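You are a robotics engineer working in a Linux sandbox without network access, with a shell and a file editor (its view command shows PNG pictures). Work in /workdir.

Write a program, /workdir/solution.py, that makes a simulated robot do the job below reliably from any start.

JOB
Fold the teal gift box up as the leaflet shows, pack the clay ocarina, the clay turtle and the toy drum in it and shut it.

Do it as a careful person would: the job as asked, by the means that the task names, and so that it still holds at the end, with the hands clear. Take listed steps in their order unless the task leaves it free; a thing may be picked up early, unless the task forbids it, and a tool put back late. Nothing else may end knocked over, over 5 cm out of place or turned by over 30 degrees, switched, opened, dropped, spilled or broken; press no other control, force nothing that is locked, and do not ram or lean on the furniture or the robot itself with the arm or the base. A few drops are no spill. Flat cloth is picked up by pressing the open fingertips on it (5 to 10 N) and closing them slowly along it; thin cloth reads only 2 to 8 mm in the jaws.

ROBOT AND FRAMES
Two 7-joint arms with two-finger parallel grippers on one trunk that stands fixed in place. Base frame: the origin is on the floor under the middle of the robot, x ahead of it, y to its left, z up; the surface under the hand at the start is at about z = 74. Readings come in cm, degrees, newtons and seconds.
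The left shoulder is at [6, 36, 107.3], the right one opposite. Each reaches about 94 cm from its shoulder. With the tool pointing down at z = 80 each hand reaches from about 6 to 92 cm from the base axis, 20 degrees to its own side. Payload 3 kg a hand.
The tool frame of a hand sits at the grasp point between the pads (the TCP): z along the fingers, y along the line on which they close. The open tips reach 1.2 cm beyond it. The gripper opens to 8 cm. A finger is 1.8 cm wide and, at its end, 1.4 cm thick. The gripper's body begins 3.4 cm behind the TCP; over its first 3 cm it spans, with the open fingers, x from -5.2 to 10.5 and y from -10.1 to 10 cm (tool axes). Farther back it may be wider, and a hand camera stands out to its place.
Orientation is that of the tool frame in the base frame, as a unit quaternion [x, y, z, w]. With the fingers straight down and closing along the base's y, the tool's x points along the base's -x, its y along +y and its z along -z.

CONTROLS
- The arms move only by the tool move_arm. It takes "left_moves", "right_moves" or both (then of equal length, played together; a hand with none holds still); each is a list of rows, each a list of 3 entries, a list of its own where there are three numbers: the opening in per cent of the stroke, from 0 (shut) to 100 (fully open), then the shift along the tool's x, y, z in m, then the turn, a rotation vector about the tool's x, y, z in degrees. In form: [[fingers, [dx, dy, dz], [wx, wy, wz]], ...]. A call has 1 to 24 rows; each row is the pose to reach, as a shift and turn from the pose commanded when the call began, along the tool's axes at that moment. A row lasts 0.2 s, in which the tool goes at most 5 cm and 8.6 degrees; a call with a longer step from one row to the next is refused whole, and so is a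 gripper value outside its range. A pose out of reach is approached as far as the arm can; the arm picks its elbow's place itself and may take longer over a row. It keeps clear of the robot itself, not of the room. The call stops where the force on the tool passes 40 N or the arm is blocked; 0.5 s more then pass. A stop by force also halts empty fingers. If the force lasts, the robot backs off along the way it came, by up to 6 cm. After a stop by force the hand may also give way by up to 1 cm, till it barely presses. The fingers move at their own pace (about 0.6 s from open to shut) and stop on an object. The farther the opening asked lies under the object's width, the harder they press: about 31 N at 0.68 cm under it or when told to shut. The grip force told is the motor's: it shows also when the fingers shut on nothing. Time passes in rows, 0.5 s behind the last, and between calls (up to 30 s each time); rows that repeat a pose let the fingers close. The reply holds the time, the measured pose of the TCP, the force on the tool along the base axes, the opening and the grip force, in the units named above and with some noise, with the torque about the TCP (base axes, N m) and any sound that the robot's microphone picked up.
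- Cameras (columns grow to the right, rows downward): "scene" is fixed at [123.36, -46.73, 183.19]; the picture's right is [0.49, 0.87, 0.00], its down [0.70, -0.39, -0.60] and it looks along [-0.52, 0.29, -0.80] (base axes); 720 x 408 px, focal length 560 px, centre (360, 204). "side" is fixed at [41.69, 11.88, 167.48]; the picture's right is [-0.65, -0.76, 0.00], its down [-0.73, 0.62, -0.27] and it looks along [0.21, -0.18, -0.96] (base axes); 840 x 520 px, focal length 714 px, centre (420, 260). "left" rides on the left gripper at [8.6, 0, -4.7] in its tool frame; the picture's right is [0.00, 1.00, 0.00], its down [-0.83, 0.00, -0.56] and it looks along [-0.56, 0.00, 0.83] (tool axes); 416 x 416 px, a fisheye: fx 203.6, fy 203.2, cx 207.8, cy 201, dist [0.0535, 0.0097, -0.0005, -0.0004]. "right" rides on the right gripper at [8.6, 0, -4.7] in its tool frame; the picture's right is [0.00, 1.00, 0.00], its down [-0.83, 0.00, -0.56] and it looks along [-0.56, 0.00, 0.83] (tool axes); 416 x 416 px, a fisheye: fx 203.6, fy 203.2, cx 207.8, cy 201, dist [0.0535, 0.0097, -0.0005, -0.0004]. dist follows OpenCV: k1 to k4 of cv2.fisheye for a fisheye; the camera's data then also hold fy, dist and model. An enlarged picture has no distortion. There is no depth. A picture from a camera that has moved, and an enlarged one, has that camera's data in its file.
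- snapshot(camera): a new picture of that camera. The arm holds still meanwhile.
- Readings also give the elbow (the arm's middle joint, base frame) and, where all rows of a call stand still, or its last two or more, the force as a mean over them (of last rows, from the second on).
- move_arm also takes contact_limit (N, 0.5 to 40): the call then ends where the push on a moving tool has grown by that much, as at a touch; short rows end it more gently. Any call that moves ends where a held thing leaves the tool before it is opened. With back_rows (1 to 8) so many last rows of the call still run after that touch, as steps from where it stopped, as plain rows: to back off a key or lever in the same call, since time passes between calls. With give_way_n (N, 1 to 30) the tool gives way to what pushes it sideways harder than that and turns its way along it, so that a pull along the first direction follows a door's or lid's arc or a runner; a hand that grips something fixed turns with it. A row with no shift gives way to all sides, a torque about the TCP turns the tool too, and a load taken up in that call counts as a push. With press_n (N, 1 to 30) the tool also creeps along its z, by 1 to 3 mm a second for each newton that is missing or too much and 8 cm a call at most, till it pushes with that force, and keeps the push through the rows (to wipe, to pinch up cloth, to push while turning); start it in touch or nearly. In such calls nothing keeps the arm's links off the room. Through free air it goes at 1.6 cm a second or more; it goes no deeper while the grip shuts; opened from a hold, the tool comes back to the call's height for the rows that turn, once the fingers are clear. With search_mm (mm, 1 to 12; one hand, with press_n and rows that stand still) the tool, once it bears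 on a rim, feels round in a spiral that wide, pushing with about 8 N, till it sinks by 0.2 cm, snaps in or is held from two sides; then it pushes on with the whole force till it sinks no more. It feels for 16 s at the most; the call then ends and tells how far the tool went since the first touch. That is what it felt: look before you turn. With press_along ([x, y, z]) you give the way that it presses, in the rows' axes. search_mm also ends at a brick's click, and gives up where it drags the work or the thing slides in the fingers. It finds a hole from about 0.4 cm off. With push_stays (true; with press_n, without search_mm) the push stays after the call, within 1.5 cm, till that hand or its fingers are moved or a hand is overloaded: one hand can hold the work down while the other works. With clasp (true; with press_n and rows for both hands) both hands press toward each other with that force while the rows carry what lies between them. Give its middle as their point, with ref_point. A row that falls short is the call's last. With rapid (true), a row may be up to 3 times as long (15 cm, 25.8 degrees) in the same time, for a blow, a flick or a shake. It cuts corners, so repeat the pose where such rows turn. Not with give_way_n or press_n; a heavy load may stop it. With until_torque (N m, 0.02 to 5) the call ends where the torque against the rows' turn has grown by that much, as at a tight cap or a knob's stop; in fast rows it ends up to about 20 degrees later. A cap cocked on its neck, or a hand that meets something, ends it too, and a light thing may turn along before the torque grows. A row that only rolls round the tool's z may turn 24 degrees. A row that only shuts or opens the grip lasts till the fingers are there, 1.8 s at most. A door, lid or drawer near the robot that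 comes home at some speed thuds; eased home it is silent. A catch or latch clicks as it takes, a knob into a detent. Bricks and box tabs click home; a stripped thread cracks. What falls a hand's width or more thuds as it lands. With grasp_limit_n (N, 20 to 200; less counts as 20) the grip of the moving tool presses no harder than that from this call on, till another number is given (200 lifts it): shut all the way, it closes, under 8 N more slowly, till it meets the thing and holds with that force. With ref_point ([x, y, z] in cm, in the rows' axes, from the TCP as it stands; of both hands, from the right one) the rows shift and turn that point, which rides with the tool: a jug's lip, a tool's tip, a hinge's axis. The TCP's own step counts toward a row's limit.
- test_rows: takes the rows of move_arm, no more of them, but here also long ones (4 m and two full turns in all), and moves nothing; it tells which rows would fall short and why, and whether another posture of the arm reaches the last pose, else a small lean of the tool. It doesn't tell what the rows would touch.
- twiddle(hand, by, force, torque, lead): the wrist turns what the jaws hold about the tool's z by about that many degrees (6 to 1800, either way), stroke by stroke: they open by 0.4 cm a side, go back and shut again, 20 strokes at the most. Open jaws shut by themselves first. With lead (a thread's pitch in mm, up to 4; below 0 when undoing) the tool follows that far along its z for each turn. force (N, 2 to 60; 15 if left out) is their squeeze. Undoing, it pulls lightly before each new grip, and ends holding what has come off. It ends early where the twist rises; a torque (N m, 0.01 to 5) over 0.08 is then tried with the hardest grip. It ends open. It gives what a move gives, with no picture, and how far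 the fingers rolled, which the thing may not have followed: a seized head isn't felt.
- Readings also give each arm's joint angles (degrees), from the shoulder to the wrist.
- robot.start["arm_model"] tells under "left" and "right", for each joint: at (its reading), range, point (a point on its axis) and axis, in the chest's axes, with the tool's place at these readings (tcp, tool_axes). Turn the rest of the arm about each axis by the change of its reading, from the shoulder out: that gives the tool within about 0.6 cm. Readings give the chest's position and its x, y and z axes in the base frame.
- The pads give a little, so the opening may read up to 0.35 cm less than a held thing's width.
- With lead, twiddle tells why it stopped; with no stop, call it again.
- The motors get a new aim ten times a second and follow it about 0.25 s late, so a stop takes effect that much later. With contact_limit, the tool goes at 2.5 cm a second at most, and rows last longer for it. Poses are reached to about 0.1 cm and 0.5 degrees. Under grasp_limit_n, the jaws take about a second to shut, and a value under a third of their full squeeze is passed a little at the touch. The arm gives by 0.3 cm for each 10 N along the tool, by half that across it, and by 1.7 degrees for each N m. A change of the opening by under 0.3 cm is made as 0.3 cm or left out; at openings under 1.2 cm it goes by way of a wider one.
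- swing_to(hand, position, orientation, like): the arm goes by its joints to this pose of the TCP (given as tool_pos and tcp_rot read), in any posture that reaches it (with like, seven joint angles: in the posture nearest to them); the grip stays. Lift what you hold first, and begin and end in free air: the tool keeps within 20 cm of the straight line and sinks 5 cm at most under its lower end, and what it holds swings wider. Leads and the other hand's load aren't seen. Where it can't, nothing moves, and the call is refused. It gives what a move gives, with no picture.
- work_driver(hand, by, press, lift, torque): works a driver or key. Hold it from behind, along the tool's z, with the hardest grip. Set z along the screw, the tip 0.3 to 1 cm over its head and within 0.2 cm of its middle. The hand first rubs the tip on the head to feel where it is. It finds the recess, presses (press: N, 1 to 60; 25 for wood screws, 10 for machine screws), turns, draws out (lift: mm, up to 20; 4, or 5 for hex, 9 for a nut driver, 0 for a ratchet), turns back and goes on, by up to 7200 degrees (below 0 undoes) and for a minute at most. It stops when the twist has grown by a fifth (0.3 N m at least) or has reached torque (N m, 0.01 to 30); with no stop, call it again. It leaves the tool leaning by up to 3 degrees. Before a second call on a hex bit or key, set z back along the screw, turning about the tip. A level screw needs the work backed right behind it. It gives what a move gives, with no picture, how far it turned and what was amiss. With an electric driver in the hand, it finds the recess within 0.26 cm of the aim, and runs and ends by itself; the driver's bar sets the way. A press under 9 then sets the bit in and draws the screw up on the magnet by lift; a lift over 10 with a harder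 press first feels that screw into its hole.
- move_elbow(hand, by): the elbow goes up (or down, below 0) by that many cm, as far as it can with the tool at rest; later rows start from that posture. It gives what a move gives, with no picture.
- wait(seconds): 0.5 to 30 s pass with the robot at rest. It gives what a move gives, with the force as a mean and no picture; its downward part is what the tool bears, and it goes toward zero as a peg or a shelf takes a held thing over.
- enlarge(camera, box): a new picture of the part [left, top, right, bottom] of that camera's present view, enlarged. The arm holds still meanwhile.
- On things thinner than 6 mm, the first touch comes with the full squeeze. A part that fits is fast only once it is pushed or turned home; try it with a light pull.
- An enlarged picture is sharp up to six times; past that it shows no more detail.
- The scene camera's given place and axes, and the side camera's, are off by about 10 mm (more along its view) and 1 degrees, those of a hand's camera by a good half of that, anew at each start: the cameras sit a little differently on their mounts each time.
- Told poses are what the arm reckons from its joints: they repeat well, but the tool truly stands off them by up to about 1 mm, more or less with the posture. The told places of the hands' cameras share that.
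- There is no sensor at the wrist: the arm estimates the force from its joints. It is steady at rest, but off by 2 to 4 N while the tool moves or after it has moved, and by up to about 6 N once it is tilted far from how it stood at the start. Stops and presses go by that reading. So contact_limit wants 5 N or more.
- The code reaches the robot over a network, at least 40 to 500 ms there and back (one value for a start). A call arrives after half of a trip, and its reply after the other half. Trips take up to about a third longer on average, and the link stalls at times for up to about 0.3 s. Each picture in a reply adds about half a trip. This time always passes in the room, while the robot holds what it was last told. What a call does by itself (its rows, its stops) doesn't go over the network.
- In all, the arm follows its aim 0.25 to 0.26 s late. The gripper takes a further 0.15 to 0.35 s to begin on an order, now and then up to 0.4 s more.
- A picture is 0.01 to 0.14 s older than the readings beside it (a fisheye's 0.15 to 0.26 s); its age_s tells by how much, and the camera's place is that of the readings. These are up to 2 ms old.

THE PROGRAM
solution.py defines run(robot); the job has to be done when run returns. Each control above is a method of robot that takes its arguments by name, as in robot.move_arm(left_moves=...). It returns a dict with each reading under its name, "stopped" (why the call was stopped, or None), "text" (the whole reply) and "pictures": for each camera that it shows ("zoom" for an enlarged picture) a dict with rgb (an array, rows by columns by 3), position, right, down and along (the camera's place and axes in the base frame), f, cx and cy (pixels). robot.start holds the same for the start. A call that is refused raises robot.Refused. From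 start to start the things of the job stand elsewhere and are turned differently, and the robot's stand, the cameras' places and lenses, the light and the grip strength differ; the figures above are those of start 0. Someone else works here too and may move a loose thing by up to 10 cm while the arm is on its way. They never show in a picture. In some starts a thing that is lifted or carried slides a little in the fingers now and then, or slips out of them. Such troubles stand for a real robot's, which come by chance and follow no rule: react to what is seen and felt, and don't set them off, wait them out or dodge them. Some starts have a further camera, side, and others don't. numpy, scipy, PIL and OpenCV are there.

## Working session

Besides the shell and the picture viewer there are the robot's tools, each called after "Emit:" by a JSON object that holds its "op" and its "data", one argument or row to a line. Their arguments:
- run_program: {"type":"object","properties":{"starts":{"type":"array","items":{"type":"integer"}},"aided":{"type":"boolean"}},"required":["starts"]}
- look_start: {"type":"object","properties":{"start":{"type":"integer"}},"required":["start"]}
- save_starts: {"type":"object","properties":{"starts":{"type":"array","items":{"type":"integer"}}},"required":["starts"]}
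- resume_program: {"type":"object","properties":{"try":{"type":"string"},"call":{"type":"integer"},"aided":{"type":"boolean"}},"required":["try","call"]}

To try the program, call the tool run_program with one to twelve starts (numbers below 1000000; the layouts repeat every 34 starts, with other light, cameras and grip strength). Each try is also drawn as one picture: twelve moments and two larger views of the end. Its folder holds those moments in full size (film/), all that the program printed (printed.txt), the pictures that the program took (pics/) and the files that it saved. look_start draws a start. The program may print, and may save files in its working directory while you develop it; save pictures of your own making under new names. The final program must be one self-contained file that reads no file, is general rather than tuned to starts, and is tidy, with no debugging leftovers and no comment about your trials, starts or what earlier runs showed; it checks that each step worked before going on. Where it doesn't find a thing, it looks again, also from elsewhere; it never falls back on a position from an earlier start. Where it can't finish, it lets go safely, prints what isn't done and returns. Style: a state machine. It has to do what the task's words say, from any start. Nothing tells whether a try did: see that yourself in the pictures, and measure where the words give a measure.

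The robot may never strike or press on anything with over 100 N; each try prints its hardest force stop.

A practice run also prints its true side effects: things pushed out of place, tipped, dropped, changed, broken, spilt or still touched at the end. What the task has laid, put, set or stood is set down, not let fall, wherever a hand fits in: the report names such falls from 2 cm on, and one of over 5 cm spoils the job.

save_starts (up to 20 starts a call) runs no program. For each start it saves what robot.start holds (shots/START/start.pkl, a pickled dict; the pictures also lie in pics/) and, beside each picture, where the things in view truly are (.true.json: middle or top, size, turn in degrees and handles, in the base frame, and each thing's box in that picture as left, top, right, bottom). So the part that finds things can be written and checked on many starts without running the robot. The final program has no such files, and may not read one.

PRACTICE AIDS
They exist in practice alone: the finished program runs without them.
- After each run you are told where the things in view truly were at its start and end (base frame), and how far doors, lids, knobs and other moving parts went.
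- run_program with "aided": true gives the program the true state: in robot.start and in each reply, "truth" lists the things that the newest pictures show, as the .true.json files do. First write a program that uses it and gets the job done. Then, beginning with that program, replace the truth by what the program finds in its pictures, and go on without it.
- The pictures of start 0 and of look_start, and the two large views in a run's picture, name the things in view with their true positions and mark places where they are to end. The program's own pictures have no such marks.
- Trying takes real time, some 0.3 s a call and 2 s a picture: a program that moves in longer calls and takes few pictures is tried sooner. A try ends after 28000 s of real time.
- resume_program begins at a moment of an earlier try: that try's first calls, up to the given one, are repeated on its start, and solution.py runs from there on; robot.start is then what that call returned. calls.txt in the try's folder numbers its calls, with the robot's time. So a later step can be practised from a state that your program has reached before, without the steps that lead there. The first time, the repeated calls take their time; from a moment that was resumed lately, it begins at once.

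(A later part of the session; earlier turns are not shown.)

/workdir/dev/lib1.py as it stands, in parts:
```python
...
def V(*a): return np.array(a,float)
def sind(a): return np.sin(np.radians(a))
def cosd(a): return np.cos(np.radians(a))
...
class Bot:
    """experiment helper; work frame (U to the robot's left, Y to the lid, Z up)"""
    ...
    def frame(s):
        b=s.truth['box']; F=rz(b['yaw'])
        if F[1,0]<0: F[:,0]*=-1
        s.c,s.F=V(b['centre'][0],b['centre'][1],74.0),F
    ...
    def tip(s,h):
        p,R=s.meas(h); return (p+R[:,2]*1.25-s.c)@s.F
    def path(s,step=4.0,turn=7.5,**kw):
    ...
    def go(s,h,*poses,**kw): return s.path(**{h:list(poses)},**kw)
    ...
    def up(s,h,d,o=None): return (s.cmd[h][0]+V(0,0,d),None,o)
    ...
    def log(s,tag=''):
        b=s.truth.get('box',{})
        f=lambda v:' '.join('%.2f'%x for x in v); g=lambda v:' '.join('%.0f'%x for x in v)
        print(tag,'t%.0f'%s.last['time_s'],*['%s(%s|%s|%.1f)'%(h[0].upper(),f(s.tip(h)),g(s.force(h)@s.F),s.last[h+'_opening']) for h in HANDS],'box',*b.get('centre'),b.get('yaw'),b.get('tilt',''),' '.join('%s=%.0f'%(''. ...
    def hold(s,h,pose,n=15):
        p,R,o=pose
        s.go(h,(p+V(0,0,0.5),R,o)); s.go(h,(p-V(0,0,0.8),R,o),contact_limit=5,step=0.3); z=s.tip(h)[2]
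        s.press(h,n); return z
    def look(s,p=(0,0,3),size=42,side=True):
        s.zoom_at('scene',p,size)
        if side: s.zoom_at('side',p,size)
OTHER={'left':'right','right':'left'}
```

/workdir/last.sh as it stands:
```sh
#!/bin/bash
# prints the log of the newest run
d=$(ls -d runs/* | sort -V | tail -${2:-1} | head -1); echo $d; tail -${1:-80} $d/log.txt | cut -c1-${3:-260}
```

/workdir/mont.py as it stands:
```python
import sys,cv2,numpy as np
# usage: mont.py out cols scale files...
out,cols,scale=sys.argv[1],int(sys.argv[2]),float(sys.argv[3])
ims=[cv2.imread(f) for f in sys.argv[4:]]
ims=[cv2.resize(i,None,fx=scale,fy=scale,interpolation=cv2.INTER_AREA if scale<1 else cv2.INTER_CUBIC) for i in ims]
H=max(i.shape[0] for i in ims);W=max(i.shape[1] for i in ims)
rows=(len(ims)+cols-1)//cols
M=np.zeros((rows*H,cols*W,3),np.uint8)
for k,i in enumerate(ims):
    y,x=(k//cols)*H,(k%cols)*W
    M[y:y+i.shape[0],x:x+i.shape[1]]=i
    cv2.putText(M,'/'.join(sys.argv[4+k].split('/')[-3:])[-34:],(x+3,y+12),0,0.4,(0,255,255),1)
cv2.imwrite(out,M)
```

```bash
cd /workdir
ls runs/014_start2/pics; tail -4 runs/014_start2/calls.txt | cut -c1-200; python3 mont.py v/a.png 2 1 $(ls runs/014_start2/pics/*zoom.png)
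```

```text
000_left.json
000_left.png
000_right.json
000_right.png
000_scene.json
000_scene.png
000_side.json
000_side.png
060_zoom.json
060_zoom.png
061_zoom.json
061_zoom.png
065_zoom.json
065_zoom.png
066_zoom.json
066_zoom.png
49 94.1 s move_arm
50 95.7 s move_arm
51 95.8 s enlarge
52 96.0 s enlarge
```

View /workdir/v/a.png

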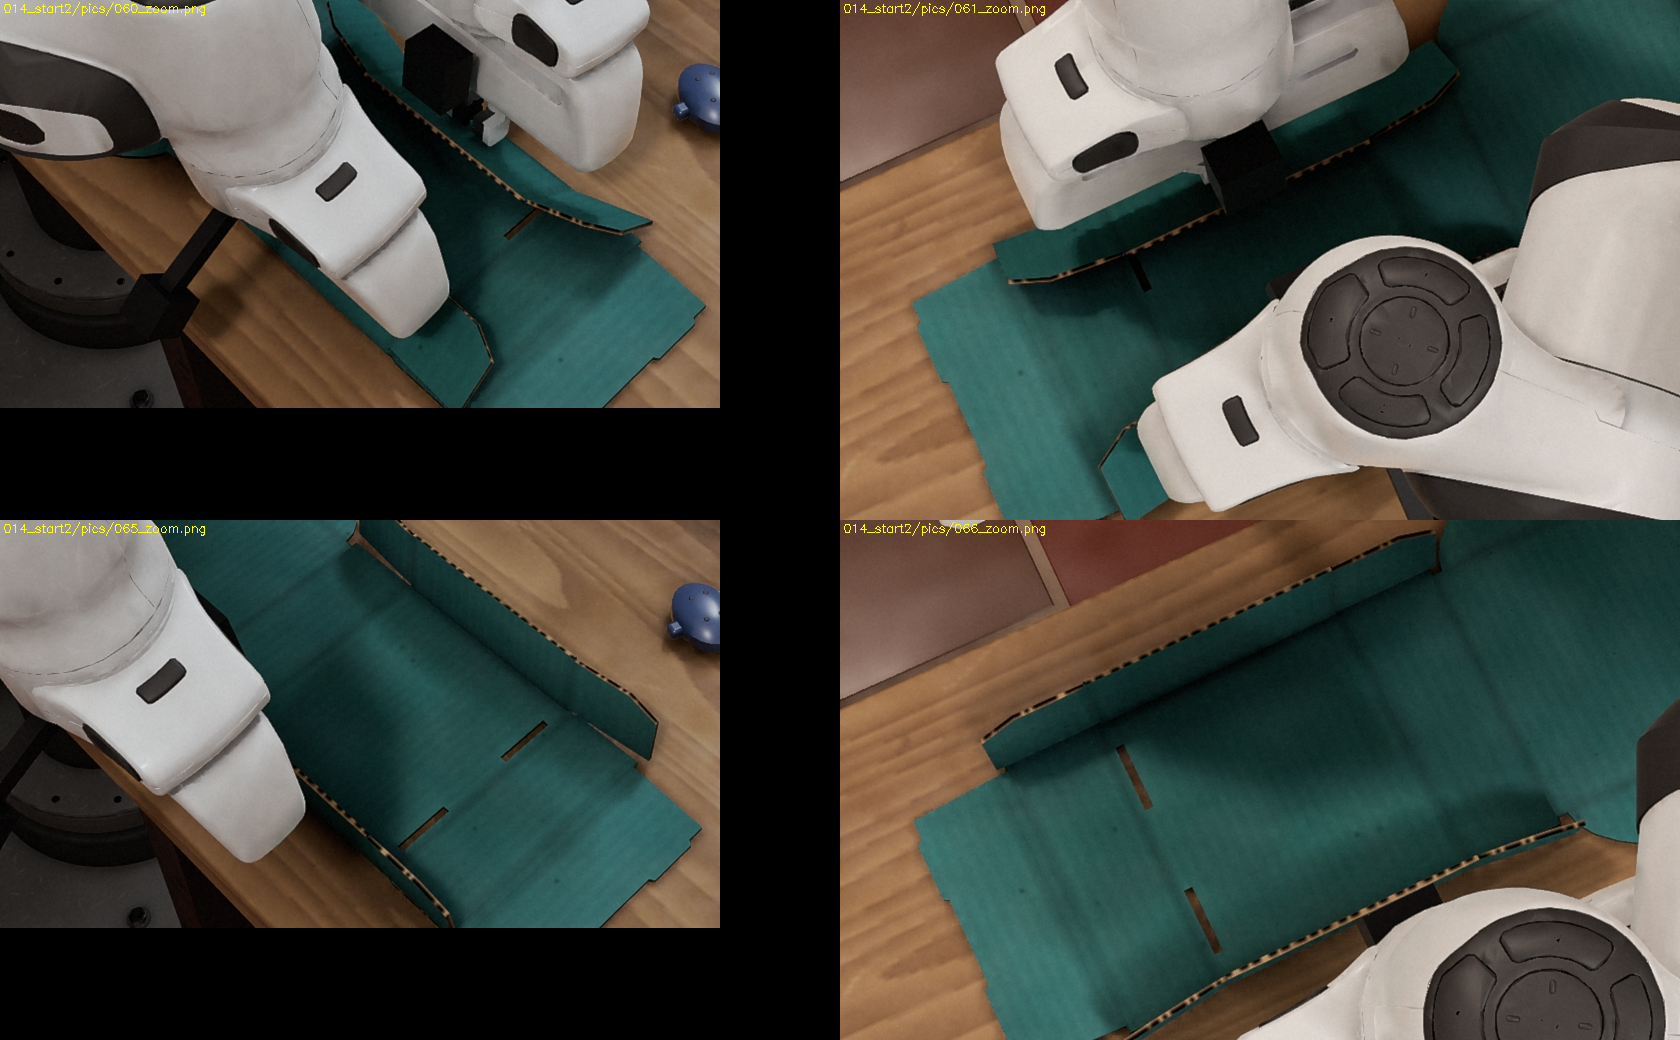

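```bash
cd /workdir
cat > dev/f3.py <<'E'
def grip_side(B,g,y=0,z=2.6,roll=20):
    P=B.P; s=SG[g]
    G=lambda a,o,dz=0:P((s*(7.65+z*sind(a)),y,0.15+z*cosd(a)+dz),90,s*a,0,o)
    B.go(g,G(8,5,9),G(8,5),); B.go(g,G(8,0),G(8,0),grasp_limit_n=30); B.log('gripped')
    B.go(g,G(roll,0,-0.1),turn=4); B.log('rolled')
    return lambda:(B.go(g,G(8,0),turn=4),B.go(g,G(8,4)),B.go(g,G(8,4,8)))
def ear(B,h,e,tops):
    P=B.P; s=SG[h]; z=2.6; lean=15
    def E(a,dz=0):
        r=3.2; u=7.65-r*sind(a)+1.3*cosd(a)-0.5*np.interp(a,[0,60,120],[0,1,0]); y=6.82+r*cosd(a)+1.4*sind(a)
        return P((s*u,e*y,z+dz),90-90*s,s*lean,0,0)
    B.go(h,P((s*11,e*10.3,9),90-90*s,s*lean,0,0),P((s*10.5,e*10.3,z),90-90*s,s*lean,0,0))
    B.go(h,*[E(a) for a in range(0,91,10)]); B.log('e90')
    for t in tops:
        B.go(h,*[E(a) for a in np.linspace(90,t,6)]); B.log('e%d'%t)
        if t==tops[-1] and e<0: B.look()
        B.go(h,*[E(a) for a in np.linspace(t,40,10)]); B.log('back')
    B.go(h,E(40,5))
def run(robot):
    B=Bot(robot); P=B.P
    for h in ('right','left'):
        g=OTHER[h]; s=SG[h]
        B.go(h,P((s*14,0,12),90-90*s,s*15,0,0))
        B.go(g,P((-s*14,0,12),90,-s*8,0,5))
        release=grip_side(B,g)
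        ear(B,h,1,(130,160) if h=='right' else (160,)); ear(B,h,-1,(160,))
        B.go(h,P((s*16,0,12),90-90*s,s*15,0,0))
        release(); B.log('released'); B.frame()
    B.go('right',P((-18,0,14),90,0,0,0)); B.look()
E
cat dev/lib1.py dev/f3.py > solution.py
```

```text
(no output)
```

Emit:
{"op": "resume_program", "data": {
  "try": "014_start2",
  "call": 50,
  "aided": true
}}

```text
start 2: the program ran to its end; ended at 173 s after 49 calls; force stops 2, the hardest at 44 N; side effects: none; picture: runs/015_start2/film.png
truly, at the start (base frame, cm): teal gift box middle [59.5, -3.9, 74.1], turned 91.0 degrees; clay ocarina middle [64.4, 14.5, 75.1], turned -19.0 degrees; teal gift box inside top [59.3, -3.9, 74.3], turned 91.0 degrees; clay turtle middle [65.9, 21.5, 75.1], turned 170.0 degrees; toy drum middle [43.8, 14.4, 75.1], turned 152.0 degrees; leaflet middle [59.8, 38.0, 87.3], turned 5.0 degrees; teal gift box left back ear middle [50.0, -14.4, 74.1], turned to 0.0 degrees (shut 90.0, open 0.0); teal gift box left side middle [59.7, -14.1, 74.1], turned to -0.0 degrees (shut 90.0, open 0.0); teal gift box back wall middle [49.7, -4.2, 74.1], turned to -0.0 degrees (shut 90.0, open 0.0); teal gift box left lid wing middle [40.5, -13.5, 74.1], turned to 0.0 degrees (shut 90.0, open 0.0); teal gift box lid middle [40.5, -4.4, 74.1], turned to 0.0 degrees (shut 90.0, open 0.0); teal gift box left front ear middle [69.5, -13.9, 74.1], turned to -0.0 degrees (shut 90.0, open 0.0); teal gift box right back ear middle [49.5, 6.0, 74.1], turned to 0.0 degrees (shut 90.0, open 0.0); teal gift box front wall middle [69.2, -3.7, 74.1], turned to -0.0 degrees (shut 90.0, open 0.0); teal gift box lid flap middle [31.8, -4.6, 74.1], turned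 to 0.0 degrees (shut 90.0, open 0.0); teal gift box right lid wing middle [40.0, 4.7, 74.1], turned to 0.0 degrees (shut 90.0, open 0.0)
truly, at the end (base frame, cm): teal gift box middle [56.5, -3.8, 74.2], turned 91.0 degrees; clay ocarina middle [64.4, 14.5, 75.1], turned -19.0 degrees; teal gift box inside top [56.3, -3.8, 74.3], turned 91.0 degrees; clay turtle middle [65.9, 21.5, 75.1], turned 170.0 degrees; toy drum middle [43.8, 14.4, 75.1], turned 152.0 degrees; teal gift box right side middle [56.4, 4.0, 76.7], turned to 85.4 degrees (shut 90.0, open 0.0); teal gift box left side middle [56.6, -11.9, 76.7], turned to 81.5 degrees (shut 90.0, open 0.0); teal gift box right back ear middle [46.7, 3.9, 76.7], turned to -1.6 degrees (shut 90.0, open 0.0); teal gift box right front ear middle [66.1, 4.1, 76.8], turned to 1.5 degrees (shut 90.0, open 0.0); teal gift box left back ear middle [47.0, -12.1, 76.7], turned to -0.8 degrees (shut 90.0, open 0.0); teal gift box left front ear middle [66.4, -11.7, 76.8], turned to 0.9 degrees (shut 90.0, open 0.0); teal gift box back wall middle [46.8, -4.0, 74.2], turned to 0.2 degrees (shut 90.0, open 0.0); teal gift box front wall middle [66.2, -3.7, 74.2], turned to -0.9 degrees (shut 90.0, open 0.0); teal gift box right lid wing middle [37.1, 5.0, 74.2], turned to 1.3 degrees (shut 90.0, open 0.0); teal gift box wall top middle [69.1, -3.6, 74.2], turned to 0.6 degrees (shut 90.0, open 0.0); leaflet middle [59.8, 38.0, 87.3], turned 5.0 degrees
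truly, parts that move: teal gift box left back ear turns from 90 (shut) to 0 (open) degrees: 0 at the start, -8 to 12.9 on the way, -0.8 at the end; teal gift box left side turns from 90 (shut) to 0 (open) degrees: -0 at the start, -0 to 141.9 on the way, 81.5 at the end; teal gift box back wall turns from 90 (shut) to 0 (open) degrees: -0 at the start, -8.5 to 2.2 on the way, 0.2 at the end; teal gift box left lid wing turns from 90 (shut) to 0 (open) degrees: 0 at the start, 0 to 1.6 on the way, 1.4 at the end; teal gift box lid turns from 90 (shut) to 0 (open) degrees: 0 at the start, -0.5 to 6.3 on the way, -0.5 at the end; teal gift box left front ear turns from 90 (shut) to 0 (open) degrees: -0 at the start, -7.9 to 11.8 on the way, 0.9 at the end; teal gift box right back ear turns from 90 (shut) to 0 (open) degrees: 0 at the start, -19 to 12.2 on the way, -1.6 at the end; teal gift box front wall turns from 90 (shut) to 0 (open) degrees: -0 at the start, -7.8 to 2.2 on the way, -0.9 at the end
```

```bash
cd /workdir && ./last.sh
```

```text
runs/015_start2
gripped t104 L(7.98 -0.00 2.76|-1 0 -0|0.3) R(-13.98 -0.01 12.02|-0 -0 1|0.0) box 56.3 -3.8 74.2 91.0 0 ls=81 rbe=-7 rfe=-7 rlw=1 rs=82
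rolled t105 L(8.51 0.01 2.65|-2 -1 -0|0.3) R(-13.99 -0.00 12.02|-0 -1 1|0.0) box 56.3 -3.8 74.2 91.0 0 ls=81 rbe=-7 rfe=-7 rlw=1 rs=70
  SHORT right 0.92
e90 t109 L(9.57 -0.96 3.08|16 -14 4|0.5) R(-4.89 8.87 2.51|-22 17 4|0.0) box 57.2 -2.2 74.4 92.0 2 bw=-8 fw=2 lbe=13 lfe=-3 ls=128 l=6 rbe=-7 rfe=-7 rs=79
  SHORT right 1.02
e130 t111 L(9.80 -1.21 3.18|21 -19 6|0.8) R(-5.10 6.59 2.60|-21 19 7|0.0) box 58.5 -1.3 74.4 99.0 2 bw=-8 fw=2 lbe=13 lfe=-3 ls=128 l=6 rbe=-7 rfe=-7 rs=88
back t113 L(8.69 -0.11 2.78|3 -0 4|0.3) R(-6.30 10.21 2.75|-0 -1 3|0.0) box 56.1 -3.6 74.3 89.0 1 bw=-5 fw=1 lbe=11 ls=119 l=4 rbe=-7 rfe=-7 rs=71
  SHORT right 0.93
e160 t115 L(9.74 -1.09 3.10|21 -17 4|0.8) R(-6.06 4.92 2.69|-20 17 12|0.0) box 59.2 -1.5 74.4 105.0 2 bw=-8 fw=2 lbe=11 lfe=-2 ls=129 l=6 rbe=-7 rfe=-7 rs=83
back t118 L(8.62 -0.02 2.71|2 0 3|0.3) R(-6.27 10.21 2.70|-1 -3 3|0.0) box 56.0 -3.6 74.3 89.0 1 bw=-3 fw=1 lbe=6 lfe=-1 ls=123 l=2 rbe=-7 rfe=-7 rs=71
  SHORT right 1.77
e90 t124 L(9.22 0.35 2.92|18 15 12|0.4) R(-5.51 -9.29 3.17|-23 -21 5|0.0) box 55.8 -2.7 74.8 89.0 4 bw=2 fw=-8 iw=2 lbe=-3 lfe=12 ls=129 rbe=-7 rfe=-7 rlw=2 rs=79 wt=3
  SHORT right 1.39
e160 t126 L(9.31 0.41 2.88|22 17 13|0.7) R(-6.37 -5.06 3.17|-19 -15 8|0.0) box 54.2 -2.5 74.4 78.0 2 bw=2 fw=-7 iw=2 lbe=-2 lfe=10 ls=130 rbe=-7 rfe=-7 rlw=2 rs=77 wt=3
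back t129 L(8.57 -0.02 2.56|-0 -1 -2|0.3) R(-6.26 -10.07 2.62|0 0 2|0.0) box 56.6 -3.7 74.2 92.0 0 fw=-1 iw=1 lbe=-1 lfe=2 ls=128 rbe=-7 rfe=-7 rlw=1 rs=70
released t134 L(8.05 0.08 10.82|-2 1 0|4.0) R(-15.98 0.00 12.01|1 0 2|0.0) box 56.4 -3.8 74.2 91.0 0 fw=-1 iw=1 lbe=-1 lfe=1 ls=81 rbe=-7 rfe=-7 rlw=1 rs=82
gripped t144 L(14.01 0.01 12.09|-1 -0 -0|0.0) R(-8.00 0.10 2.68|-0 -0 1|0.3) box 56.4 -3.8 74.2 91.0 0 fw=-1 iw=1 lbe=-1 lfe=1 ls=82 rbe=-7 rfe=-7 rs=82
rolled t146 L(14.01 0.02 12.10|-0 -0 -1|0.0) R(-8.54 0.12 2.54|1 -1 1|0.3) box 56.4 -3.8 74.2 91.0 0 iw=1 lbe=-1 lfe=1 ls=70 rbe=-7 rfe=-7 rs=82
  SHORT left 0.95
e90 t150 L(4.92 8.87 2.49|19 14 3|0.0) R(-9.63 -0.77 2.98|-19 -13 4|0.4) box 57.3 -5.4 74.4 90.0 2 bw=-8 fw=2 lbe=-1 lfe=1 ls=78 l=6 rbe=12 rfe=-7 rlw=1 rs=128
  SHORT left 0.82
e160 t152 L(6.00 4.81 2.68|19 15 7|0.0) R(-9.86 -0.94 3.06|-24 -16 6|0.9) box 59.4 -6.2 74.4 76.0 2 bw=-8 fw=2 lbe=-1 ls=84 l=6 rbe=12 rfe=-7 rlw=1 rs=128
back t154 L(6.23 10.17 2.69|-0 -1 2|0.0) R(-8.64 0.03 2.67|-4 -0 5|0.3) box 56.1 -4.0 74.3 93.0 1 bw=-4 fw=1 iw=1 lbe=-1 lfe=1 ls=71 l=3 rbe=8 rlw=1 rs=124
  SHORT left 1.83
e90 t160 L(5.47 -9.43 3.20|20 -19 4|0.0) R(-9.23 0.39 2.83|-16 14 12|0.3) box 56.0 -4.8 74.8 93.0 4 bw=2 fw=-8 iw=2 lbe=-1 lfe=1 llw=2 ls=77 rbe=-3 rfe=12 rs=129 wt=3
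  SHORT left 1.57
e160 t162 L(6.42 -5.30 3.18|19 -16 7|0.0) R(-9.33 0.51 2.79|-19 16 13|0.7) box 54.3 -5.1 74.4 104.0 2 bw=2 fw=-7 iw=2 lbe=-1 lfe=1 llw=2 ls=75 rbe=-2 rfe=10 rs=130 wt=4
back t165 L(6.23 -10.10 2.72|-0 1 1|0.0) R(-8.56 0.09 2.48|1 -2 1|0.3) box 56.6 -3.9 74.2 90.0 0 fw=-1 iw=1 lbe=-1 lfe=1 llw=1 ls=70 rbe=-2 rfe=2 rs=127 wt=1
released t171 L(15.97 -0.03 12.07|-1 -1 -1|0.0) R(-8.01 0.07 10.67|1 -0 -1|4.0) box 56.5 -3.8 74.2 91.0 0 fw=-1 iw=1 lbe=-1 lfe=1 llw=1 ls=82 rbe=-2 rfe=2 rs=85 wt=1
```

```bash
cd /workdir
python3 - <<'E'
s=open('/workdir/dev/f3.py').read()
a=s.index('def ear('); b=s.index('def run(')
s=s[:a]+'''def ear(B,h,e):
    P=B.P; s=SG[h]; z=2.6; lean=8
    def E(fi,fo,dz=0):
        fi=V(s*fi[0],e*fi[1]); fo=V(s*fo[0],e*fo[1]); m=(fi+fo)/2; d=(fo-fi)*e
        head=np.degrees(np.arctan2(d[1],d[0]))-90*s
        return P((m[0],m[1],z+dz),head,s*lean,0,np.linalg.norm(d)-1.3)
    way=[((5.9,3),(11,10.3)),((6.65,3),(9.3,10.3)),((6.65,2.5),(7,10.6)),((6.65,2),(5,10)),((6.4,0.5),(4.4,8.2)),((6,-2),(4.4,5.6)),((6,-3.5),(5.2,4.2)),((6,-4.5),(6,3.4))]
    B.go(h,E(*way[0],6),E(*way[0]))
    for i,w in enumerate(way[1:]):
        B.go(h,E(*w),step=0.8,turn=4); B.log('w%d'%(i+1))
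    if e<0: B.look()
    B.go(h,*[E(*w) for w in way[-2:2:-1]],step=1.5); B.log('back')
    B.go(h,E(*way[3],5)); B.log('up')
'''+s[b:]
s=s.replace("ear(B,h,1,(130,160) if h=='right' else (160,)); ear(B,h,-1,(160,))","ear(B,h,1); ear(B,h,-1)")
open('/workdir/dev/f3.py','w').write(s)
E
cat dev/lib1.py dev/f3.py > solution.py
```

```text
(no output)
```

Emit:
{"op": "resume_program", "data": {
  "try": "014_start2",
  "call": 50,
  "aided": true
}}

```text
start 2: the program ran to its end; ended at 186 s after 67 calls; force stops 0; side effects: none; picture: runs/016_start2/film.png
truly, at the start (base frame, cm): teal gift box middle [59.5, -3.9, 74.1], turned 91.0 degrees; clay ocarina middle [64.4, 14.5, 75.1], turned -19.0 degrees; teal gift box inside top [59.3, -3.9, 74.3], turned 91.0 degrees; clay turtle middle [65.9, 21.5, 75.1], turned 170.0 degrees; toy drum middle [43.8, 14.4, 75.1], turned 152.0 degrees; leaflet middle [59.8, 38.0, 87.3], turned 5.0 degrees; teal gift box left back ear middle [50.0, -14.4, 74.1], turned to 0.0 degrees (shut 90.0, open 0.0); teal gift box left side middle [59.7, -14.1, 74.1], turned to -0.0 degrees (shut 90.0, open 0.0); teal gift box back wall middle [49.7, -4.2, 74.1], turned to -0.0 degrees (shut 90.0, open 0.0); teal gift box left lid wing middle [40.5, -13.5, 74.1], turned to 0.0 degrees (shut 90.0, open 0.0); teal gift box lid middle [40.5, -4.4, 74.1], turned to 0.0 degrees (shut 90.0, open 0.0); teal gift box left front ear middle [69.5, -13.9, 74.1], turned to -0.0 degrees (shut 90.0, open 0.0); teal gift box right back ear middle [49.5, 6.0, 74.1], turned to 0.0 degrees (shut 90.0, open 0.0); teal gift box front wall middle [69.2, -3.7, 74.1], turned to -0.0 degrees (shut 90.0, open 0.0); teal gift box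 lid flap middle [31.8, -4.6, 74.1], turned to 0.0 degrees (shut 90.0, open 0.0); teal gift box right lid wing middle [40.0, 4.7, 74.1], turned to 0.0 degrees (shut 90.0, open 0.0)
truly, at the end (base frame, cm): teal gift box middle [56.3, -3.8, 74.2], turned 91.0 degrees; clay ocarina middle [64.4, 14.5, 75.1], turned -19.0 degrees; teal gift box inside top [56.1, -3.8, 74.3], turned 91.0 degrees; clay turtle middle [65.9, 21.5, 75.1], turned 170.0 degrees; toy drum middle [43.8, 14.4, 75.1], turned 152.0 degrees; teal gift box right side middle [56.2, 4.5, 76.6], turned to 75.2 degrees (shut 90.0, open 0.0); teal gift box left side middle [56.5, -11.8, 76.7], turned to 81.8 degrees (shut 90.0, open 0.0); teal gift box right back ear middle [49.1, 1.6, 77.3], turned to 83.3 degrees (shut 90.0, open 0.0); teal gift box right front ear middle [63.3, 1.8, 77.4], turned to 85.0 degrees (shut 90.0, open 0.0); teal gift box left back ear middle [49.3, -9.1, 77.1], turned to 83.1 degrees (shut 90.0, open 0.0); teal gift box left front ear middle [63.5, -8.8, 77.1], turned to 84.5 degrees (shut 90.0, open 0.0); teal gift box back wall middle [46.6, -4.0, 74.2], turned to -0.0 degrees (shut 90.0, open 0.0); teal gift box front wall middle [66.0, -3.6, 74.2], turned to 0.0 degrees (shut 90.0, open 0.0); teal gift box right lid wing middle [36.9, 5.0, 74.2], turned to 1.4 degrees (shut 90.0, open 0.0); teal gift box wall top middle [68.9, -3.5, 74.2], turned to -0.0 degrees (shut 90.0, open 0.0); leaflet middle [59.8, 38.0, 87.3], turned 5.0 degrees
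truly, parts that move: teal gift box left back ear turns from 90 (shut) to 0 (open) degrees: 0 at the start, -0.3 to 162.7 on the way, 83.1 at the end; teal gift box left side turns from 90 (shut) to 0 (open) degrees: -0 at the start, -0 to 84.4 on the way, 81.8 at the end; teal gift box back wall turns from 90 (shut) to 0 (open) degrees: -0 at the start, -0.1 to -0 on the way, -0 at the end; teal gift box left lid wing turns from 90 (shut) to 0 (open) degrees: 0 at the start, 0 to 0.1 on the way, 0.1 at the end; teal gift box lid turns from 90 (shut) to 0 (open) degrees: 0 at the start, 0 to 0 on the way, -0 at the end; teal gift box left front ear turns from 90 (shut) to 0 (open) degrees: -0 at the start, -0.4 to 162 on the way, 84.5 at the end; teal gift box right back ear turns from 90 (shut) to 0 (open) degrees: 0 at the start, -6.7 to 164.1 on the way, 83.3 at the end; teal gift box front wall turns from 90 (shut) to 0 (open) degrees: -0 at the start, -0 to 0.1 on the way, 0 at the end
```

```bash
cd /workdir && ./last.sh
```

```text
runs/016_start2
gripped t103 L(8.03 0.03 2.78|-1 1 -0|0.3) R(-14.00 -0.02 12.01|-1 -1 0|0.0) box 56.3 -3.7 74.2 91.0 0 ls=81 rbe=-7 rfe=-7 rlw=1 rs=82
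rolled t105 L(8.56 0.03 2.65|-3 0 2|0.3) R(-13.98 -0.02 12.01|-0 -1 0|0.0) box 56.3 -3.8 74.2 91.0 0 ls=81 rbe=-7 rfe=-7 rlw=1 rs=70
w1 t108 L(8.58 0.01 2.65|-1 1 3|0.3) R(-8.03 6.68 2.63|-0 0 -0|6.5) box 56.3 -3.8 74.2 91.0 0 ls=81 rbe=-7 rfe=-7 rs=70
w2 t110 L(8.60 0.01 2.65|-1 1 3|0.3) R(-6.87 6.66 2.62|-1 -1 0|6.8) box 56.2 -3.7 74.2 90.0 0 lbe=30 ls=84 rbe=-7 rfe=-7 rs=70
w3 t111 L(8.58 0.00 2.65|-2 -1 2|0.3) R(-5.87 6.11 2.63|-1 0 -0|6.8) box 56.3 -3.8 74.2 90.0 0 lbe=59 ls=81 rbe=-7 rfe=-7 rs=70
w4 t112 L(8.57 -0.01 2.64|-3 -0 2|0.3) R(-5.41 4.51 2.60|-1 2 2|6.8) box 56.3 -3.8 74.2 91.0 0 lbe=82 ls=81 rbe=-7 rfe=-7 rs=70
w5 t114 L(8.57 -0.02 2.64|-3 1 3|0.3) R(-5.12 1.89 2.62|1 2 0|6.5) box 56.4 -3.8 74.2 91.0 0 lbe=123 ls=81 rbe=-7 rfe=-7 rs=70
w6 t115 L(8.57 -0.01 2.64|-2 0 3|0.3) R(-5.58 0.44 2.68|1 1 1|6.5) box 56.4 -3.8 74.2 91.0 0 lbe=148 ls=77 rbe=-7 rfe=-7 rs=70
w7 t116 L(8.57 -0.00 2.64|-2 1 2|0.3) R(-6.01 -0.47 2.65|1 -0 -1|6.5) box 56.3 -3.8 74.2 91.0 0 lbe=163 ls=73 rbe=-7 rfe=-7 rlw=1 rs=70
back t118 L(8.58 0.02 2.64|-2 0 2|0.3) R(-5.83 6.07 2.65|-0 -1 1|6.9) box 56.3 -3.8 74.2 91.0 0 lbe=83 ls=73 rbe=-7 rfe=-7 rs=70
up t119 L(8.57 0.03 2.65|-2 1 1|0.3) R(-5.89 6.10 7.60|-0 -0 -2|6.9) box 56.3 -3.8 74.2 91.0 0 lbe=83 ls=73 rbe=-7 rfe=-7 rs=70
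w1 t123 L(8.56 0.01 2.64|-2 1 2|0.3) R(-7.96 -6.62 2.56|-1 -0 1|6.5) box 56.3 -3.8 74.2 91.0 0 lbe=83 lfe=3 ls=80 rbe=-7 rfe=-7 rlw=1 rs=70
w2 t124 L(8.59 0.01 2.64|-1 0 1|0.3) R(-6.87 -6.47 2.58|-1 -2 0|6.8) box 56.3 -3.8 74.2 91.0 0 lbe=83 lfe=33 ls=84 rbe=-7 rfe=-7 rlw=1 rs=70
w3 t126 L(8.58 0.02 2.64|-2 2 2|0.3) R(-5.75 -5.94 2.61|-0 -0 1|6.8) box 56.3 -3.8 74.2 91.0 0 lbe=83 lfe=61 ls=81 rbe=-7 rfe=-7 rlw=1 rs=70
w4 t127 L(8.57 0.03 2.64|-2 1 2|0.3) R(-5.40 -4.26 2.59|0 -1 -0|6.8) box 56.2 -3.8 74.2 90.0 0 lbe=83 lfe=84 ls=81 rbe=-7 rfe=-7 rlw=1 rs=70
w5 t128 L(8.57 0.04 2.64|-2 1 2|0.3) R(-5.14 -1.74 2.62|1 -2 1|6.5) box 56.2 -3.8 74.2 90.0 0 lbe=83 lfe=122 ls=81 rbe=-7 rfe=-7 rlw=1 rs=70
w6 t129 L(8.55 0.04 2.64|-2 1 1|0.3) R(-5.60 -0.30 2.64|1 -1 0|6.5) box 56.2 -3.8 74.2 90.0 0 lbe=83 lfe=148 ls=77 rbe=-7 rfe=-7 rlw=1 rs=70
w7 t130 L(8.54 0.03 2.64|-2 2 3|0.3) R(-6.03 0.62 2.63|1 -2 0|6.5) box 56.2 -3.8 74.2 90.0 0 lbe=83 lfe=162 ls=73 rbe=-7 rfe=-7 rs=70
back t133 L(8.55 0.02 2.63|-3 1 2|0.3) R(-5.81 -5.88 2.58|0 -0 0|6.9) box 56.3 -3.8 74.2 90.0 0 lbe=83 lfe=85 ls=73 rbe=-7 rfe=-7 rlw=1 rs=70
up t134 L(8.56 0.01 2.63|-2 1 1|0.3) R(-5.80 -5.92 7.62|-0 0 -1|6.9) box 56.3 -3.8 74.2 90.0 0 lbe=83 lfe=85 ls=73 rbe=-7 rfe=-7 rlw=1 rs=70
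released t139 L(8.06 0.08 10.76|-0 0 -1|4.0) R(-15.98 0.01 11.99|-0 0 1|0.0) box 56.3 -3.8 74.2 91.0 0 lbe=83 lfe=85 ls=73 rbe=-7 rfe=-7 rlw=1 rs=82
gripped t149 L(13.98 0.01 12.10|-1 -1 -1|0.0) R(-8.06 0.11 2.77|0 -1 2|0.3) box 56.3 -3.8 74.2 91.0 0 lbe=83 lfe=84 ls=82 rbe=-7 rfe=-7 rs=82
rolled t150 L(13.99 0.01 12.11|-1 -1 -1|0.0) R(-8.56 0.06 2.66|1 1 4|0.3) box 56.3 -3.8 74.1 91.0 0 lbe=83 lfe=84 ls=70 rbe=-7 rfe=-7 rs=82
w1 t154 L(8.03 6.70 2.66|-2 -1 -0|6.5) R(-8.58 0.04 2.65|2 -0 4|0.3) box 56.4 -3.8 74.2 91.0 0 lbe=83 lfe=84 ls=70 rbe=-3 rfe=-7 rlw=1 rs=82
w2 t155 L(6.84 6.59 2.68|-0 0 -2|6.8) R(-8.60 0.03 2.65|0 1 5|0.3) box 56.3 -3.8 74.2 91.0 0 lbe=83 lfe=84 ls=70 rbe=30 rfe=-7 rlw=1 rs=84
w3 t156 L(5.85 6.05 2.71|-1 -1 0|6.8) R(-8.58 0.02 2.65|1 0 4|0.3) box 56.4 -3.8 74.2 91.0 0 lbe=83 lfe=84 ls=70 rbe=58 rfe=-7 rlw=1 rs=82
w4 t158 L(5.38 4.42 2.65|-2 -0 -1|6.8) R(-8.58 0.02 2.65|1 0 4|0.3) box 56.4 -3.8 74.2 91.0 0 lbe=83 lfe=84 ls=70 rbe=82 rfe=-7 rlw=1 rs=82
w5 t159 L(5.17 1.86 2.69|-2 1 -1|6.5) R(-8.58 0.00 2.65|1 -0 4|0.3) box 56.4 -3.8 74.2 91.0 0 lbe=83 lfe=84 ls=70 rbe=122 rfe=-7 rlw=1 rs=82
w6 t160 L(5.59 0.43 2.66|-2 -0 -1|6.5) R(-8.58 0.00 2.65|1 -0 4|0.3) box 56.4 -3.8 74.2 91.0 0 lbe=83 lfe=84 ls=70 rbe=149 rfe=-7 rlw=1 rs=80
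w7 t161 L(5.98 -0.60 2.66|-2 0 1|6.5) R(-8.58 0.00 2.65|1 -2 4|0.3) box 56.4 -3.8 74.1 91.0 0 lbe=83 lfe=84 ls=70 rbe=164 rfe=-7 rs=77
back t163 L(5.85 6.03 2.69|-1 1 -1|6.8) R(-8.58 0.02 2.65|1 -1 4|0.3) box 56.4 -3.8 74.1 91.0 0 lbe=83 lfe=84 ls=70 rbe=83 rfe=-7 rlw=1 rs=75
up t164 L(5.91 6.09 7.73|-1 1 -1|6.8) R(-8.58 0.05 2.65|0 -1 6|0.3) box 56.4 -3.8 74.1 91.0 0 lbe=83 lfe=84 ls=70 rbe=83 rfe=-7 rlw=1 rs=75
w1 t168 L(7.97 -6.61 2.68|-1 -0 -0|6.5) R(-8.58 0.06 2.64|0 1 5|0.3) box 56.3 -3.8 74.2 91.0 0 lbe=83 lfe=84 ls=70 rbe=83 rfe=-2 rs=82
w2 t170 L(6.78 -6.53 2.71|-1 -0 -1|6.8) R(-8.59 0.05 2.64|0 1 5|0.3) box 56.4 -3.8 74.2 91.0 0 lbe=83 lfe=84 ls=70 rbe=83 rfe=33 rs=85
w3 t171 L(5.79 -5.99 2.73|-1 -1 0|6.8) R(-8.59 0.05 2.64|1 1 5|0.3) box 56.4 -3.8 74.2 91.0 0 lbe=83 lfe=84 ls=70 rbe=83 rfe=62 rs=81
w4 t172 L(5.36 -4.35 2.71|-1 -1 -1|6.8) R(-8.59 0.07 2.64|0 0 5|0.3) box 56.3 -3.8 74.2 91.0 0 lbe=83 lfe=84 ls=70 rbe=83 rfe=84 rs=82
w5 t174 L(5.12 -1.82 2.66|-1 -2 -1|6.5) R(-8.58 0.08 2.64|-2 4 12|0.3) box 56.3 -3.8 74.2 91.0 0 lbe=83 lfe=84 ls=70 rbe=83 rfe=123 rs=81
w6 t175 L(5.58 -0.29 2.74|-1 -1 -0|6.5) R(-8.57 0.07 2.64|1 1 4|0.3) box 56.2 -3.8 74.2 91.0 0 lbe=83 lfe=84 ls=70 rbe=83 rfe=150 rs=79
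w7 t176 L(5.95 0.55 2.70|-2 -0 1|6.5) R(-8.55 0.06 2.64|2 0 4|0.3) box 56.3 -3.8 74.2 91.0 0 lbe=83 lfe=84 ls=70 rbe=83 rfe=162 rlw=1 rs=75
back t179 L(5.78 -5.96 2.73|-2 -0 -1|6.9) R(-8.55 0.06 2.63|1 1 4|0.3) box 56.3 -3.8 74.2 91.0 0 lbe=83 lfe=84 ls=70 rbe=83 rfe=85 rs=75
up t180 L(5.82 -5.97 7.69|-2 -1 -1|6.9) R(-8.55 0.05 2.64|2 -0 3|0.3) box 56.3 -3.8 74.2 91.0 0 lbe=83 lfe=84 ls=70 rbe=83 rfe=85 rs=75
released t185 L(15.96 -0.00 12.04|-2 -0 -1|0.0) R(-8.04 0.02 10.68|0 0 0|4.0) box 56.3 -3.8 74.2 91.0 0 lbe=83 lfe=84 ls=82 rbe=83 rfe=85 rs=75
```

```bash
cd /workdir
tail -4 runs/016_start2/calls.txt | cut -c1-200
cat > dev/f4.py <<'E'
def run(robot):
    B=Bot(robot); P=B.P
    H=lambda z:P((2.5,16.5,z),90,6,6,5)
    def T(y,z,roll=0,o=0,pad=False): return P((0,y,z),180,0,-roll,o,(0,o/2+(0 if pad else 1.25)))
    B.path(left=[H(10),H(2)],right=[T(-19,12),T(-18.6,2)])
    B.hold('left',H(0.5),18); B.log('held')
    B.go('right',T(-18.3,0.03)); B.go('right',T(-17,0.03),contact_limit=5,step=0.15); B.log('edge')
    e=B.tip('right')[1]+1.25; d=e+17.72
    def A(a):
        r=5.1-0.27
        return T(d-12.62-r*cosd(a)-0.15*sind(a),0.18+r*sind(a)-0.15*cosd(a),np.interp(a,[12,45],[0,15]))
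    B.go('right',A(0)); B.log('push')
    for a0,a1 in ((0,15),(15,36)):
        B.go('right',*[A(a) for a in np.arange(a0+3,a1+1,3)]); B.log('a%d'%a1)
    for y,z,roll,o in ((-15.5,4.4,18,0),(-13.8,5.8,20,0),(-11.5,6.6,20,2),(-9,6.8,20,3.8),(-7,6.7,20,3.8),(-5,6.5,20,3.8),(-3.5,6.3,20,3.8),(-2.6,6.2,20,3.8)):
        B.go('right',T(y+d,z,roll,o),step=0.6); B.log('%.1f %.1f'%(y,z))
        if y in (-11.5,-2.6): B.look((0,-6,4),36,False)
    for y,z,roll,o in ((-3.7,4.8,14,3.8),(-3.8,3.6,8,3.6),(-4.0,2.4,0,3.4),(-4.6,1.6,0,2.8)):
        B.go('right',T(y+d,z,roll,o,True),step=0.5,turn=3); B.log('down %.1f %.1f'%(y,z))
    B.look((0,-6,4),36,False)
    for o in (2.2,1.6,1.2,0.9,0.6):
        r=B.go('right',P((0,-7.36+o/2+d if o>1 else -6.83+d,1.6),180,0,0,o),(None,)); B.log('o%.1f g%.0f'%(o,r['right_grasp_force']))
    B.go('right',(None,None,3),(None,)); B.go('right',B.up('right',8)); B.log('open')
    B.go('left',B.up('left',8)); B.log('free')
    B.path(left=[P((18,8,14),90)],right=[P((-18,-4,14),90)]); B.look()
E
cat dev/lib1.py dev/f4.py > solution.py
```

```text
114 184.6 s move_arm
115 185.8 s move_arm
116 185.9 s enlarge
117 186.1 s enlarge
```

Emit:
{"op": "resume_program", "data": {
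  "try": "016_start2",
  "call": 115,
  "aided": true
}}

```text
start 2: the program ran to its end; ended at 231 s after 37 calls; force stops 0; side effects: none; picture: runs/017_start2/film.png
truly, at the start (base frame, cm): teal gift box middle [59.5, -3.9, 74.1], turned 91.0 degrees; clay ocarina middle [64.4, 14.5, 75.1], turned -19.0 degrees; teal gift box inside top [59.3, -3.9, 74.3], turned 91.0 degrees; clay turtle middle [65.9, 21.5, 75.1], turned 170.0 degrees; toy drum middle [43.8, 14.4, 75.1], turned 152.0 degrees; leaflet middle [59.8, 38.0, 87.3], turned 5.0 degrees; teal gift box left back ear middle [50.0, -14.4, 74.1], turned to 0.0 degrees (shut 90.0, open 0.0); teal gift box left side middle [59.7, -14.1, 74.1], turned to -0.0 degrees (shut 90.0, open 0.0); teal gift box back wall middle [49.7, -4.2, 74.1], turned to -0.0 degrees (shut 90.0, open 0.0); teal gift box left lid wing middle [40.5, -13.5, 74.1], turned to 0.0 degrees (shut 90.0, open 0.0); teal gift box lid middle [40.5, -4.4, 74.1], turned to 0.0 degrees (shut 90.0, open 0.0); teal gift box left front ear middle [69.5, -13.9, 74.1], turned to -0.0 degrees (shut 90.0, open 0.0); teal gift box right back ear middle [49.5, 6.0, 74.1], turned to 0.0 degrees (shut 90.0, open 0.0); teal gift box front wall middle [69.2, -3.7, 74.1], turned to -0.0 degrees (shut 90.0, open 0.0); teal gift box lid flap middle [31.8, -4.6, 74.1], turned to 0.0 degrees (shut 90.0, open 0.0); teal gift box right lid wing middle [40.0, 4.7, 74.1], turned to 0.0 degrees (shut 90.0, open 0.0)
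truly, at the end (base frame, cm): teal gift box middle [56.2, -4.0, 74.2], turned 91.0 degrees; clay ocarina middle [64.4, 14.5, 75.1], turned -19.0 degrees; teal gift box inside top [56.0, -4.0, 74.3], turned 91.0 degrees; clay turtle middle [65.9, 21.5, 75.1], turned 170.0 degrees; toy drum middle [43.8, 14.4, 75.1], turned 152.0 degrees; teal gift box left side middle [56.3, -12.0, 76.7], turned to 80.5 degrees (shut 90.0, open 0.0); teal gift box right back ear middle [48.9, 1.5, 77.3], turned to 83.3 degrees (shut 90.0, open 0.0); teal gift box left front ear middle [63.3, -9.1, 77.1], turned to 84.6 degrees (shut 90.0, open 0.0); teal gift box right side middle [56.1, 4.3, 76.6], turned to 75.3 degrees (shut 90.0, open 0.0); teal gift box left back ear middle [49.1, -9.3, 77.1], turned to 83.1 degrees (shut 90.0, open 0.0); teal gift box right lid wing middle [36.8, 4.9, 74.2], turned to 1.3 degrees (shut 90.0, open 0.0); teal gift box inner wall middle [67.9, -3.8, 77.4], turned to 6.0 degrees (shut 90.0, open 0.0); teal gift box right front ear middle [63.2, 1.6, 77.4], turned to 85.0 degrees (shut 90.0, open 0.0); teal gift box back wall middle [46.4, -4.1, 74.2], turned to -0.0 degrees (shut 90.0, open 0.0); teal gift box front wall middle [65.9, -3.8, 74.2], turned to 0.9 degrees (shut 90.0, open 0.0); teal gift box wall top middle [68.4, -3.8, 74.6], turned to 92.9 degrees (shut 90.0, open 0.0)
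truly, parts that move: teal gift box left back ear turns from 90 (shut) to 0 (open) degrees: 0 at the start, -0.3 to 162.7 on the way, 83.1 at the end; teal gift box left side turns from 90 (shut) to 0 (open) degrees: -0 at the start, -0 to 84.4 on the way, 80.5 at the end; teal gift box back wall turns from 90 (shut) to 0 (open) degrees: -0 at the start, -0.1 to -0 on the way, -0 at the end; teal gift box left lid wing turns from 90 (shut) to 0 (open) degrees: 0 at the start, 0 to 0.1 on the way, 0.1 at the end; teal gift box lid turns from 90 (shut) to 0 (open) degrees: 0 at the start, 0 to 0 on the way, 0 at the end; teal gift box left front ear turns from 90 (shut) to 0 (open) degrees: -0 at the start, -0.4 to 162 on the way, 84.6 at the end; teal gift box right back ear turns from 90 (shut) to 0 (open) degrees: 0 at the start, -6.7 to 164.1 on the way, 83.3 at the end; teal gift box front wall turns from 90 (shut) to 0 (open) degrees: -0 at the start, -0 to 8.6 on the way, 0.9 at the end
```

```bash
cd /workdir && ./last.sh | sed -E 's/ (lbe|rbe|rlw|llw)=-?[0-9]+//g'; d=$(ls -d runs/* | sort -V | tail -1); python3 mont.py v/a.png 3 0.7 $(ls $d/pics/*zoom.png | tail -5)
```

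```text
runs/017_start2
held t194 L(2.41 16.40 0.59|2 2 17|5.0) R(0.04 -19.85 2.12|0 -1 2|0.0) box 56.3 -3.8 74.2 91.0 0 lfe=84
edge t196 L(2.40 16.40 0.59|1 2 17|5.0) R(0.06 -19.18 0.21|0 -2 0|0.0) box 56.3 -3.9 74.2 91.0 0 lfe=84
push t197 L(2.38 16.42 0.59|1 3 17|5.0) R(-0.02 -19.13 0.14|0 -7 2|0.0) box 56.3 -3.9 74.2 91.0 0 lfe=84
a15 t198 L(2.38 16.42 0.59|1 3 17|5.0) R(-0.07 -19.01 1.30|1 -6 0|0.0) box 56.3 -3.9 74.2 91.0 0 fw=4 iw=3 lfe=84 wt=3
a36 t200 L(2.37 16.43 0.59|1 3 18|5.0) R(-0.13 -18.34 2.92|-1 -8 1|0.0) box 56.3 -4.0 74.2 91.0 0 fw=5 iw=12 lfe=84 wt=12
  TEXT ['right hand out of reach, approached as far as the arm can: row 3 (row 3: the arm is stretched; short by 0.5 cm and 2.0 degrees)']
-15.5 4.4 t202 L(2.35 16.49 0.56|1 5 18|5.0) R(-0.18 -17.36 3.77|-4 -6 4|0.0) box 56.2 -4.0 74.2 91.0 0 fw=2 iw=18 lfe=84 rfe=85 wt=26
-13.8 5.8 t203 L(2.35 16.49 0.57|0 5 18|5.0) R(-0.13 -15.42 4.94|-1 -5 4|0.0) box 56.2 -4.0 74.2 91.0 0 fw=1 iw=18 lfe=84 rfe=85 wt=51
-11.5 6.6 t204 L(2.34 16.49 0.57|1 4 18|5.0) R(-0.06 -13.99 5.26|-1 -3 4|1.9) box 56.2 -4.0 74.2 91.0 0 fw=2 iw=17 lfe=84 rfe=85 wt=75
-9.0 6.8 t206 L(2.34 16.49 0.57|1 4 18|5.0) R(-0.11 -12.31 5.02|0 -3 2|3.8) box 56.2 -4.0 74.2 91.0 0 fw=6 iw=15 lfe=84 rfe=85 wt=96
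-7.0 6.7 t207 L(2.34 16.49 0.57|0 4 18|5.0) R(0.02 -10.18 5.49|-0 -3 2|3.9) box 56.2 -4.0 74.2 91.0 0 fw=4 iw=10 lfe=84 rfe=85 wt=82
-5.0 6.5 t209 L(2.34 16.49 0.57|1 4 18|5.0) R(0.05 -8.26 5.27|-1 -3 3|3.9) box 56.2 -4.0 74.2 91.0 0 fw=7 iw=13 lfe=84 rfe=85 wt=101
-3.5 6.3 t210 L(2.34 16.49 0.57|0 4 17|5.0) R(0.08 -6.74 5.00|0 -3 3|3.9) box 56.2 -4.0 74.2 91.0 0 fw=9 iw=13 lfe=84 rfe=85 rs=75 wt=117
-2.6 6.2 t211 L(2.34 16.49 0.57|1 5 19|5.0) R(0.07 -5.86 4.86|-1 -2 3|3.9) box 56.2 -4.0 74.2 91.0 0 fw=6 iw=13 lfe=85 ls=82 rfe=85 rs=75 wt=125
down -3.7 4.8 t212 L(2.34 16.49 0.57|1 4 18|5.0) R(0.09 -5.77 4.07|-0 1 4|3.8) box 56.2 -4.0 74.2 91.0 0 iw=13 lfe=85 ls=82 rfe=85 rs=75 wt=131
down -3.8 3.6 t214 L(2.34 16.49 0.57|1 4 18|5.0) R(0.07 -5.98 3.06|-1 -1 3|3.5) box 56.2 -4.0 74.2 91.0 0 fw=1 iw=13 lfe=89 ls=82 rfe=89 rs=75 wt=139
down -4.0 2.4 t215 L(2.33 16.49 0.56|1 4 18|5.0) R(0.05 -6.06 2.11|1 -0 3|3.5) box 56.2 -4.0 74.2 91.0 0 iw=12 lfe=94 ls=82 rfe=94 rs=75 wt=146
down -4.6 1.6 t216 L(2.34 16.48 0.57|0 4 17|5.0) R(0.10 -6.42 1.39|1 2 4|2.8) box 56.2 -4.0 74.2 91.0 0 iw=12 lfe=102 ls=82 rfe=101 rs=75 wt=155
o2.2 g0 t217 L(2.34 16.48 0.56|1 4 18|5.0) R(0.09 -6.63 1.37|2 1 3|2.2) box 56.2 -4.0 74.2 91.0 0 iw=12 lfe=102 ls=81 rfe=101 rs=75 wt=155
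o1.6 g1 t219 L(2.34 16.48 0.57|1 4 18|5.0) R(-0.01 -6.96 1.38|-0 -1 3|1.6) box 56.2 -4.0 74.2 91.0 0 iw=12 lfe=102 ls=81 rfe=101 rs=75 wt=156
o1.2 g0 t220 L(2.34 16.48 0.56|0 4 18|5.0) R(0.08 -7.14 1.37|1 1 3|1.2) box 56.2 -4.0 74.2 91.0 0 iw=11 lfe=102 ls=81 rfe=102 rs=75 wt=156
o0.9 g1 t222 L(2.34 16.48 0.57|1 4 18|5.0) R(0.05 -7.25 1.41|1 -2 2|1.0) box 56.2 -4.0 74.2 91.0 0 iw=11 lfe=102 ls=81 rfe=101 rs=75 wt=156
o0.6 g5 t223 L(2.34 16.48 0.56|0 4 18|5.0) R(0.03 -7.15 1.39|0 1 3|0.7) box 56.2 -4.0 74.2 91.0 0 iw=11 lfe=102 ls=81 rfe=102 rs=75 wt=157
open t226 L(2.33 16.48 0.56|1 4 18|5.0) R(0.07 -6.82 9.27|1 1 -1|3.0) box 56.2 -4.0 74.2 91.0 0 fw=1 iw=6 lfe=85 rfe=85 wt=94
free t227 L(2.46 16.49 7.86|-2 -2 -1|5.0) R(0.02 -6.89 9.29|1 -1 0|3.0) box 56.2 -4.0 74.2 91.0 0 fw=1 iw=6 lfe=85 ls=80 rfe=85 rs=75 wt=93
```

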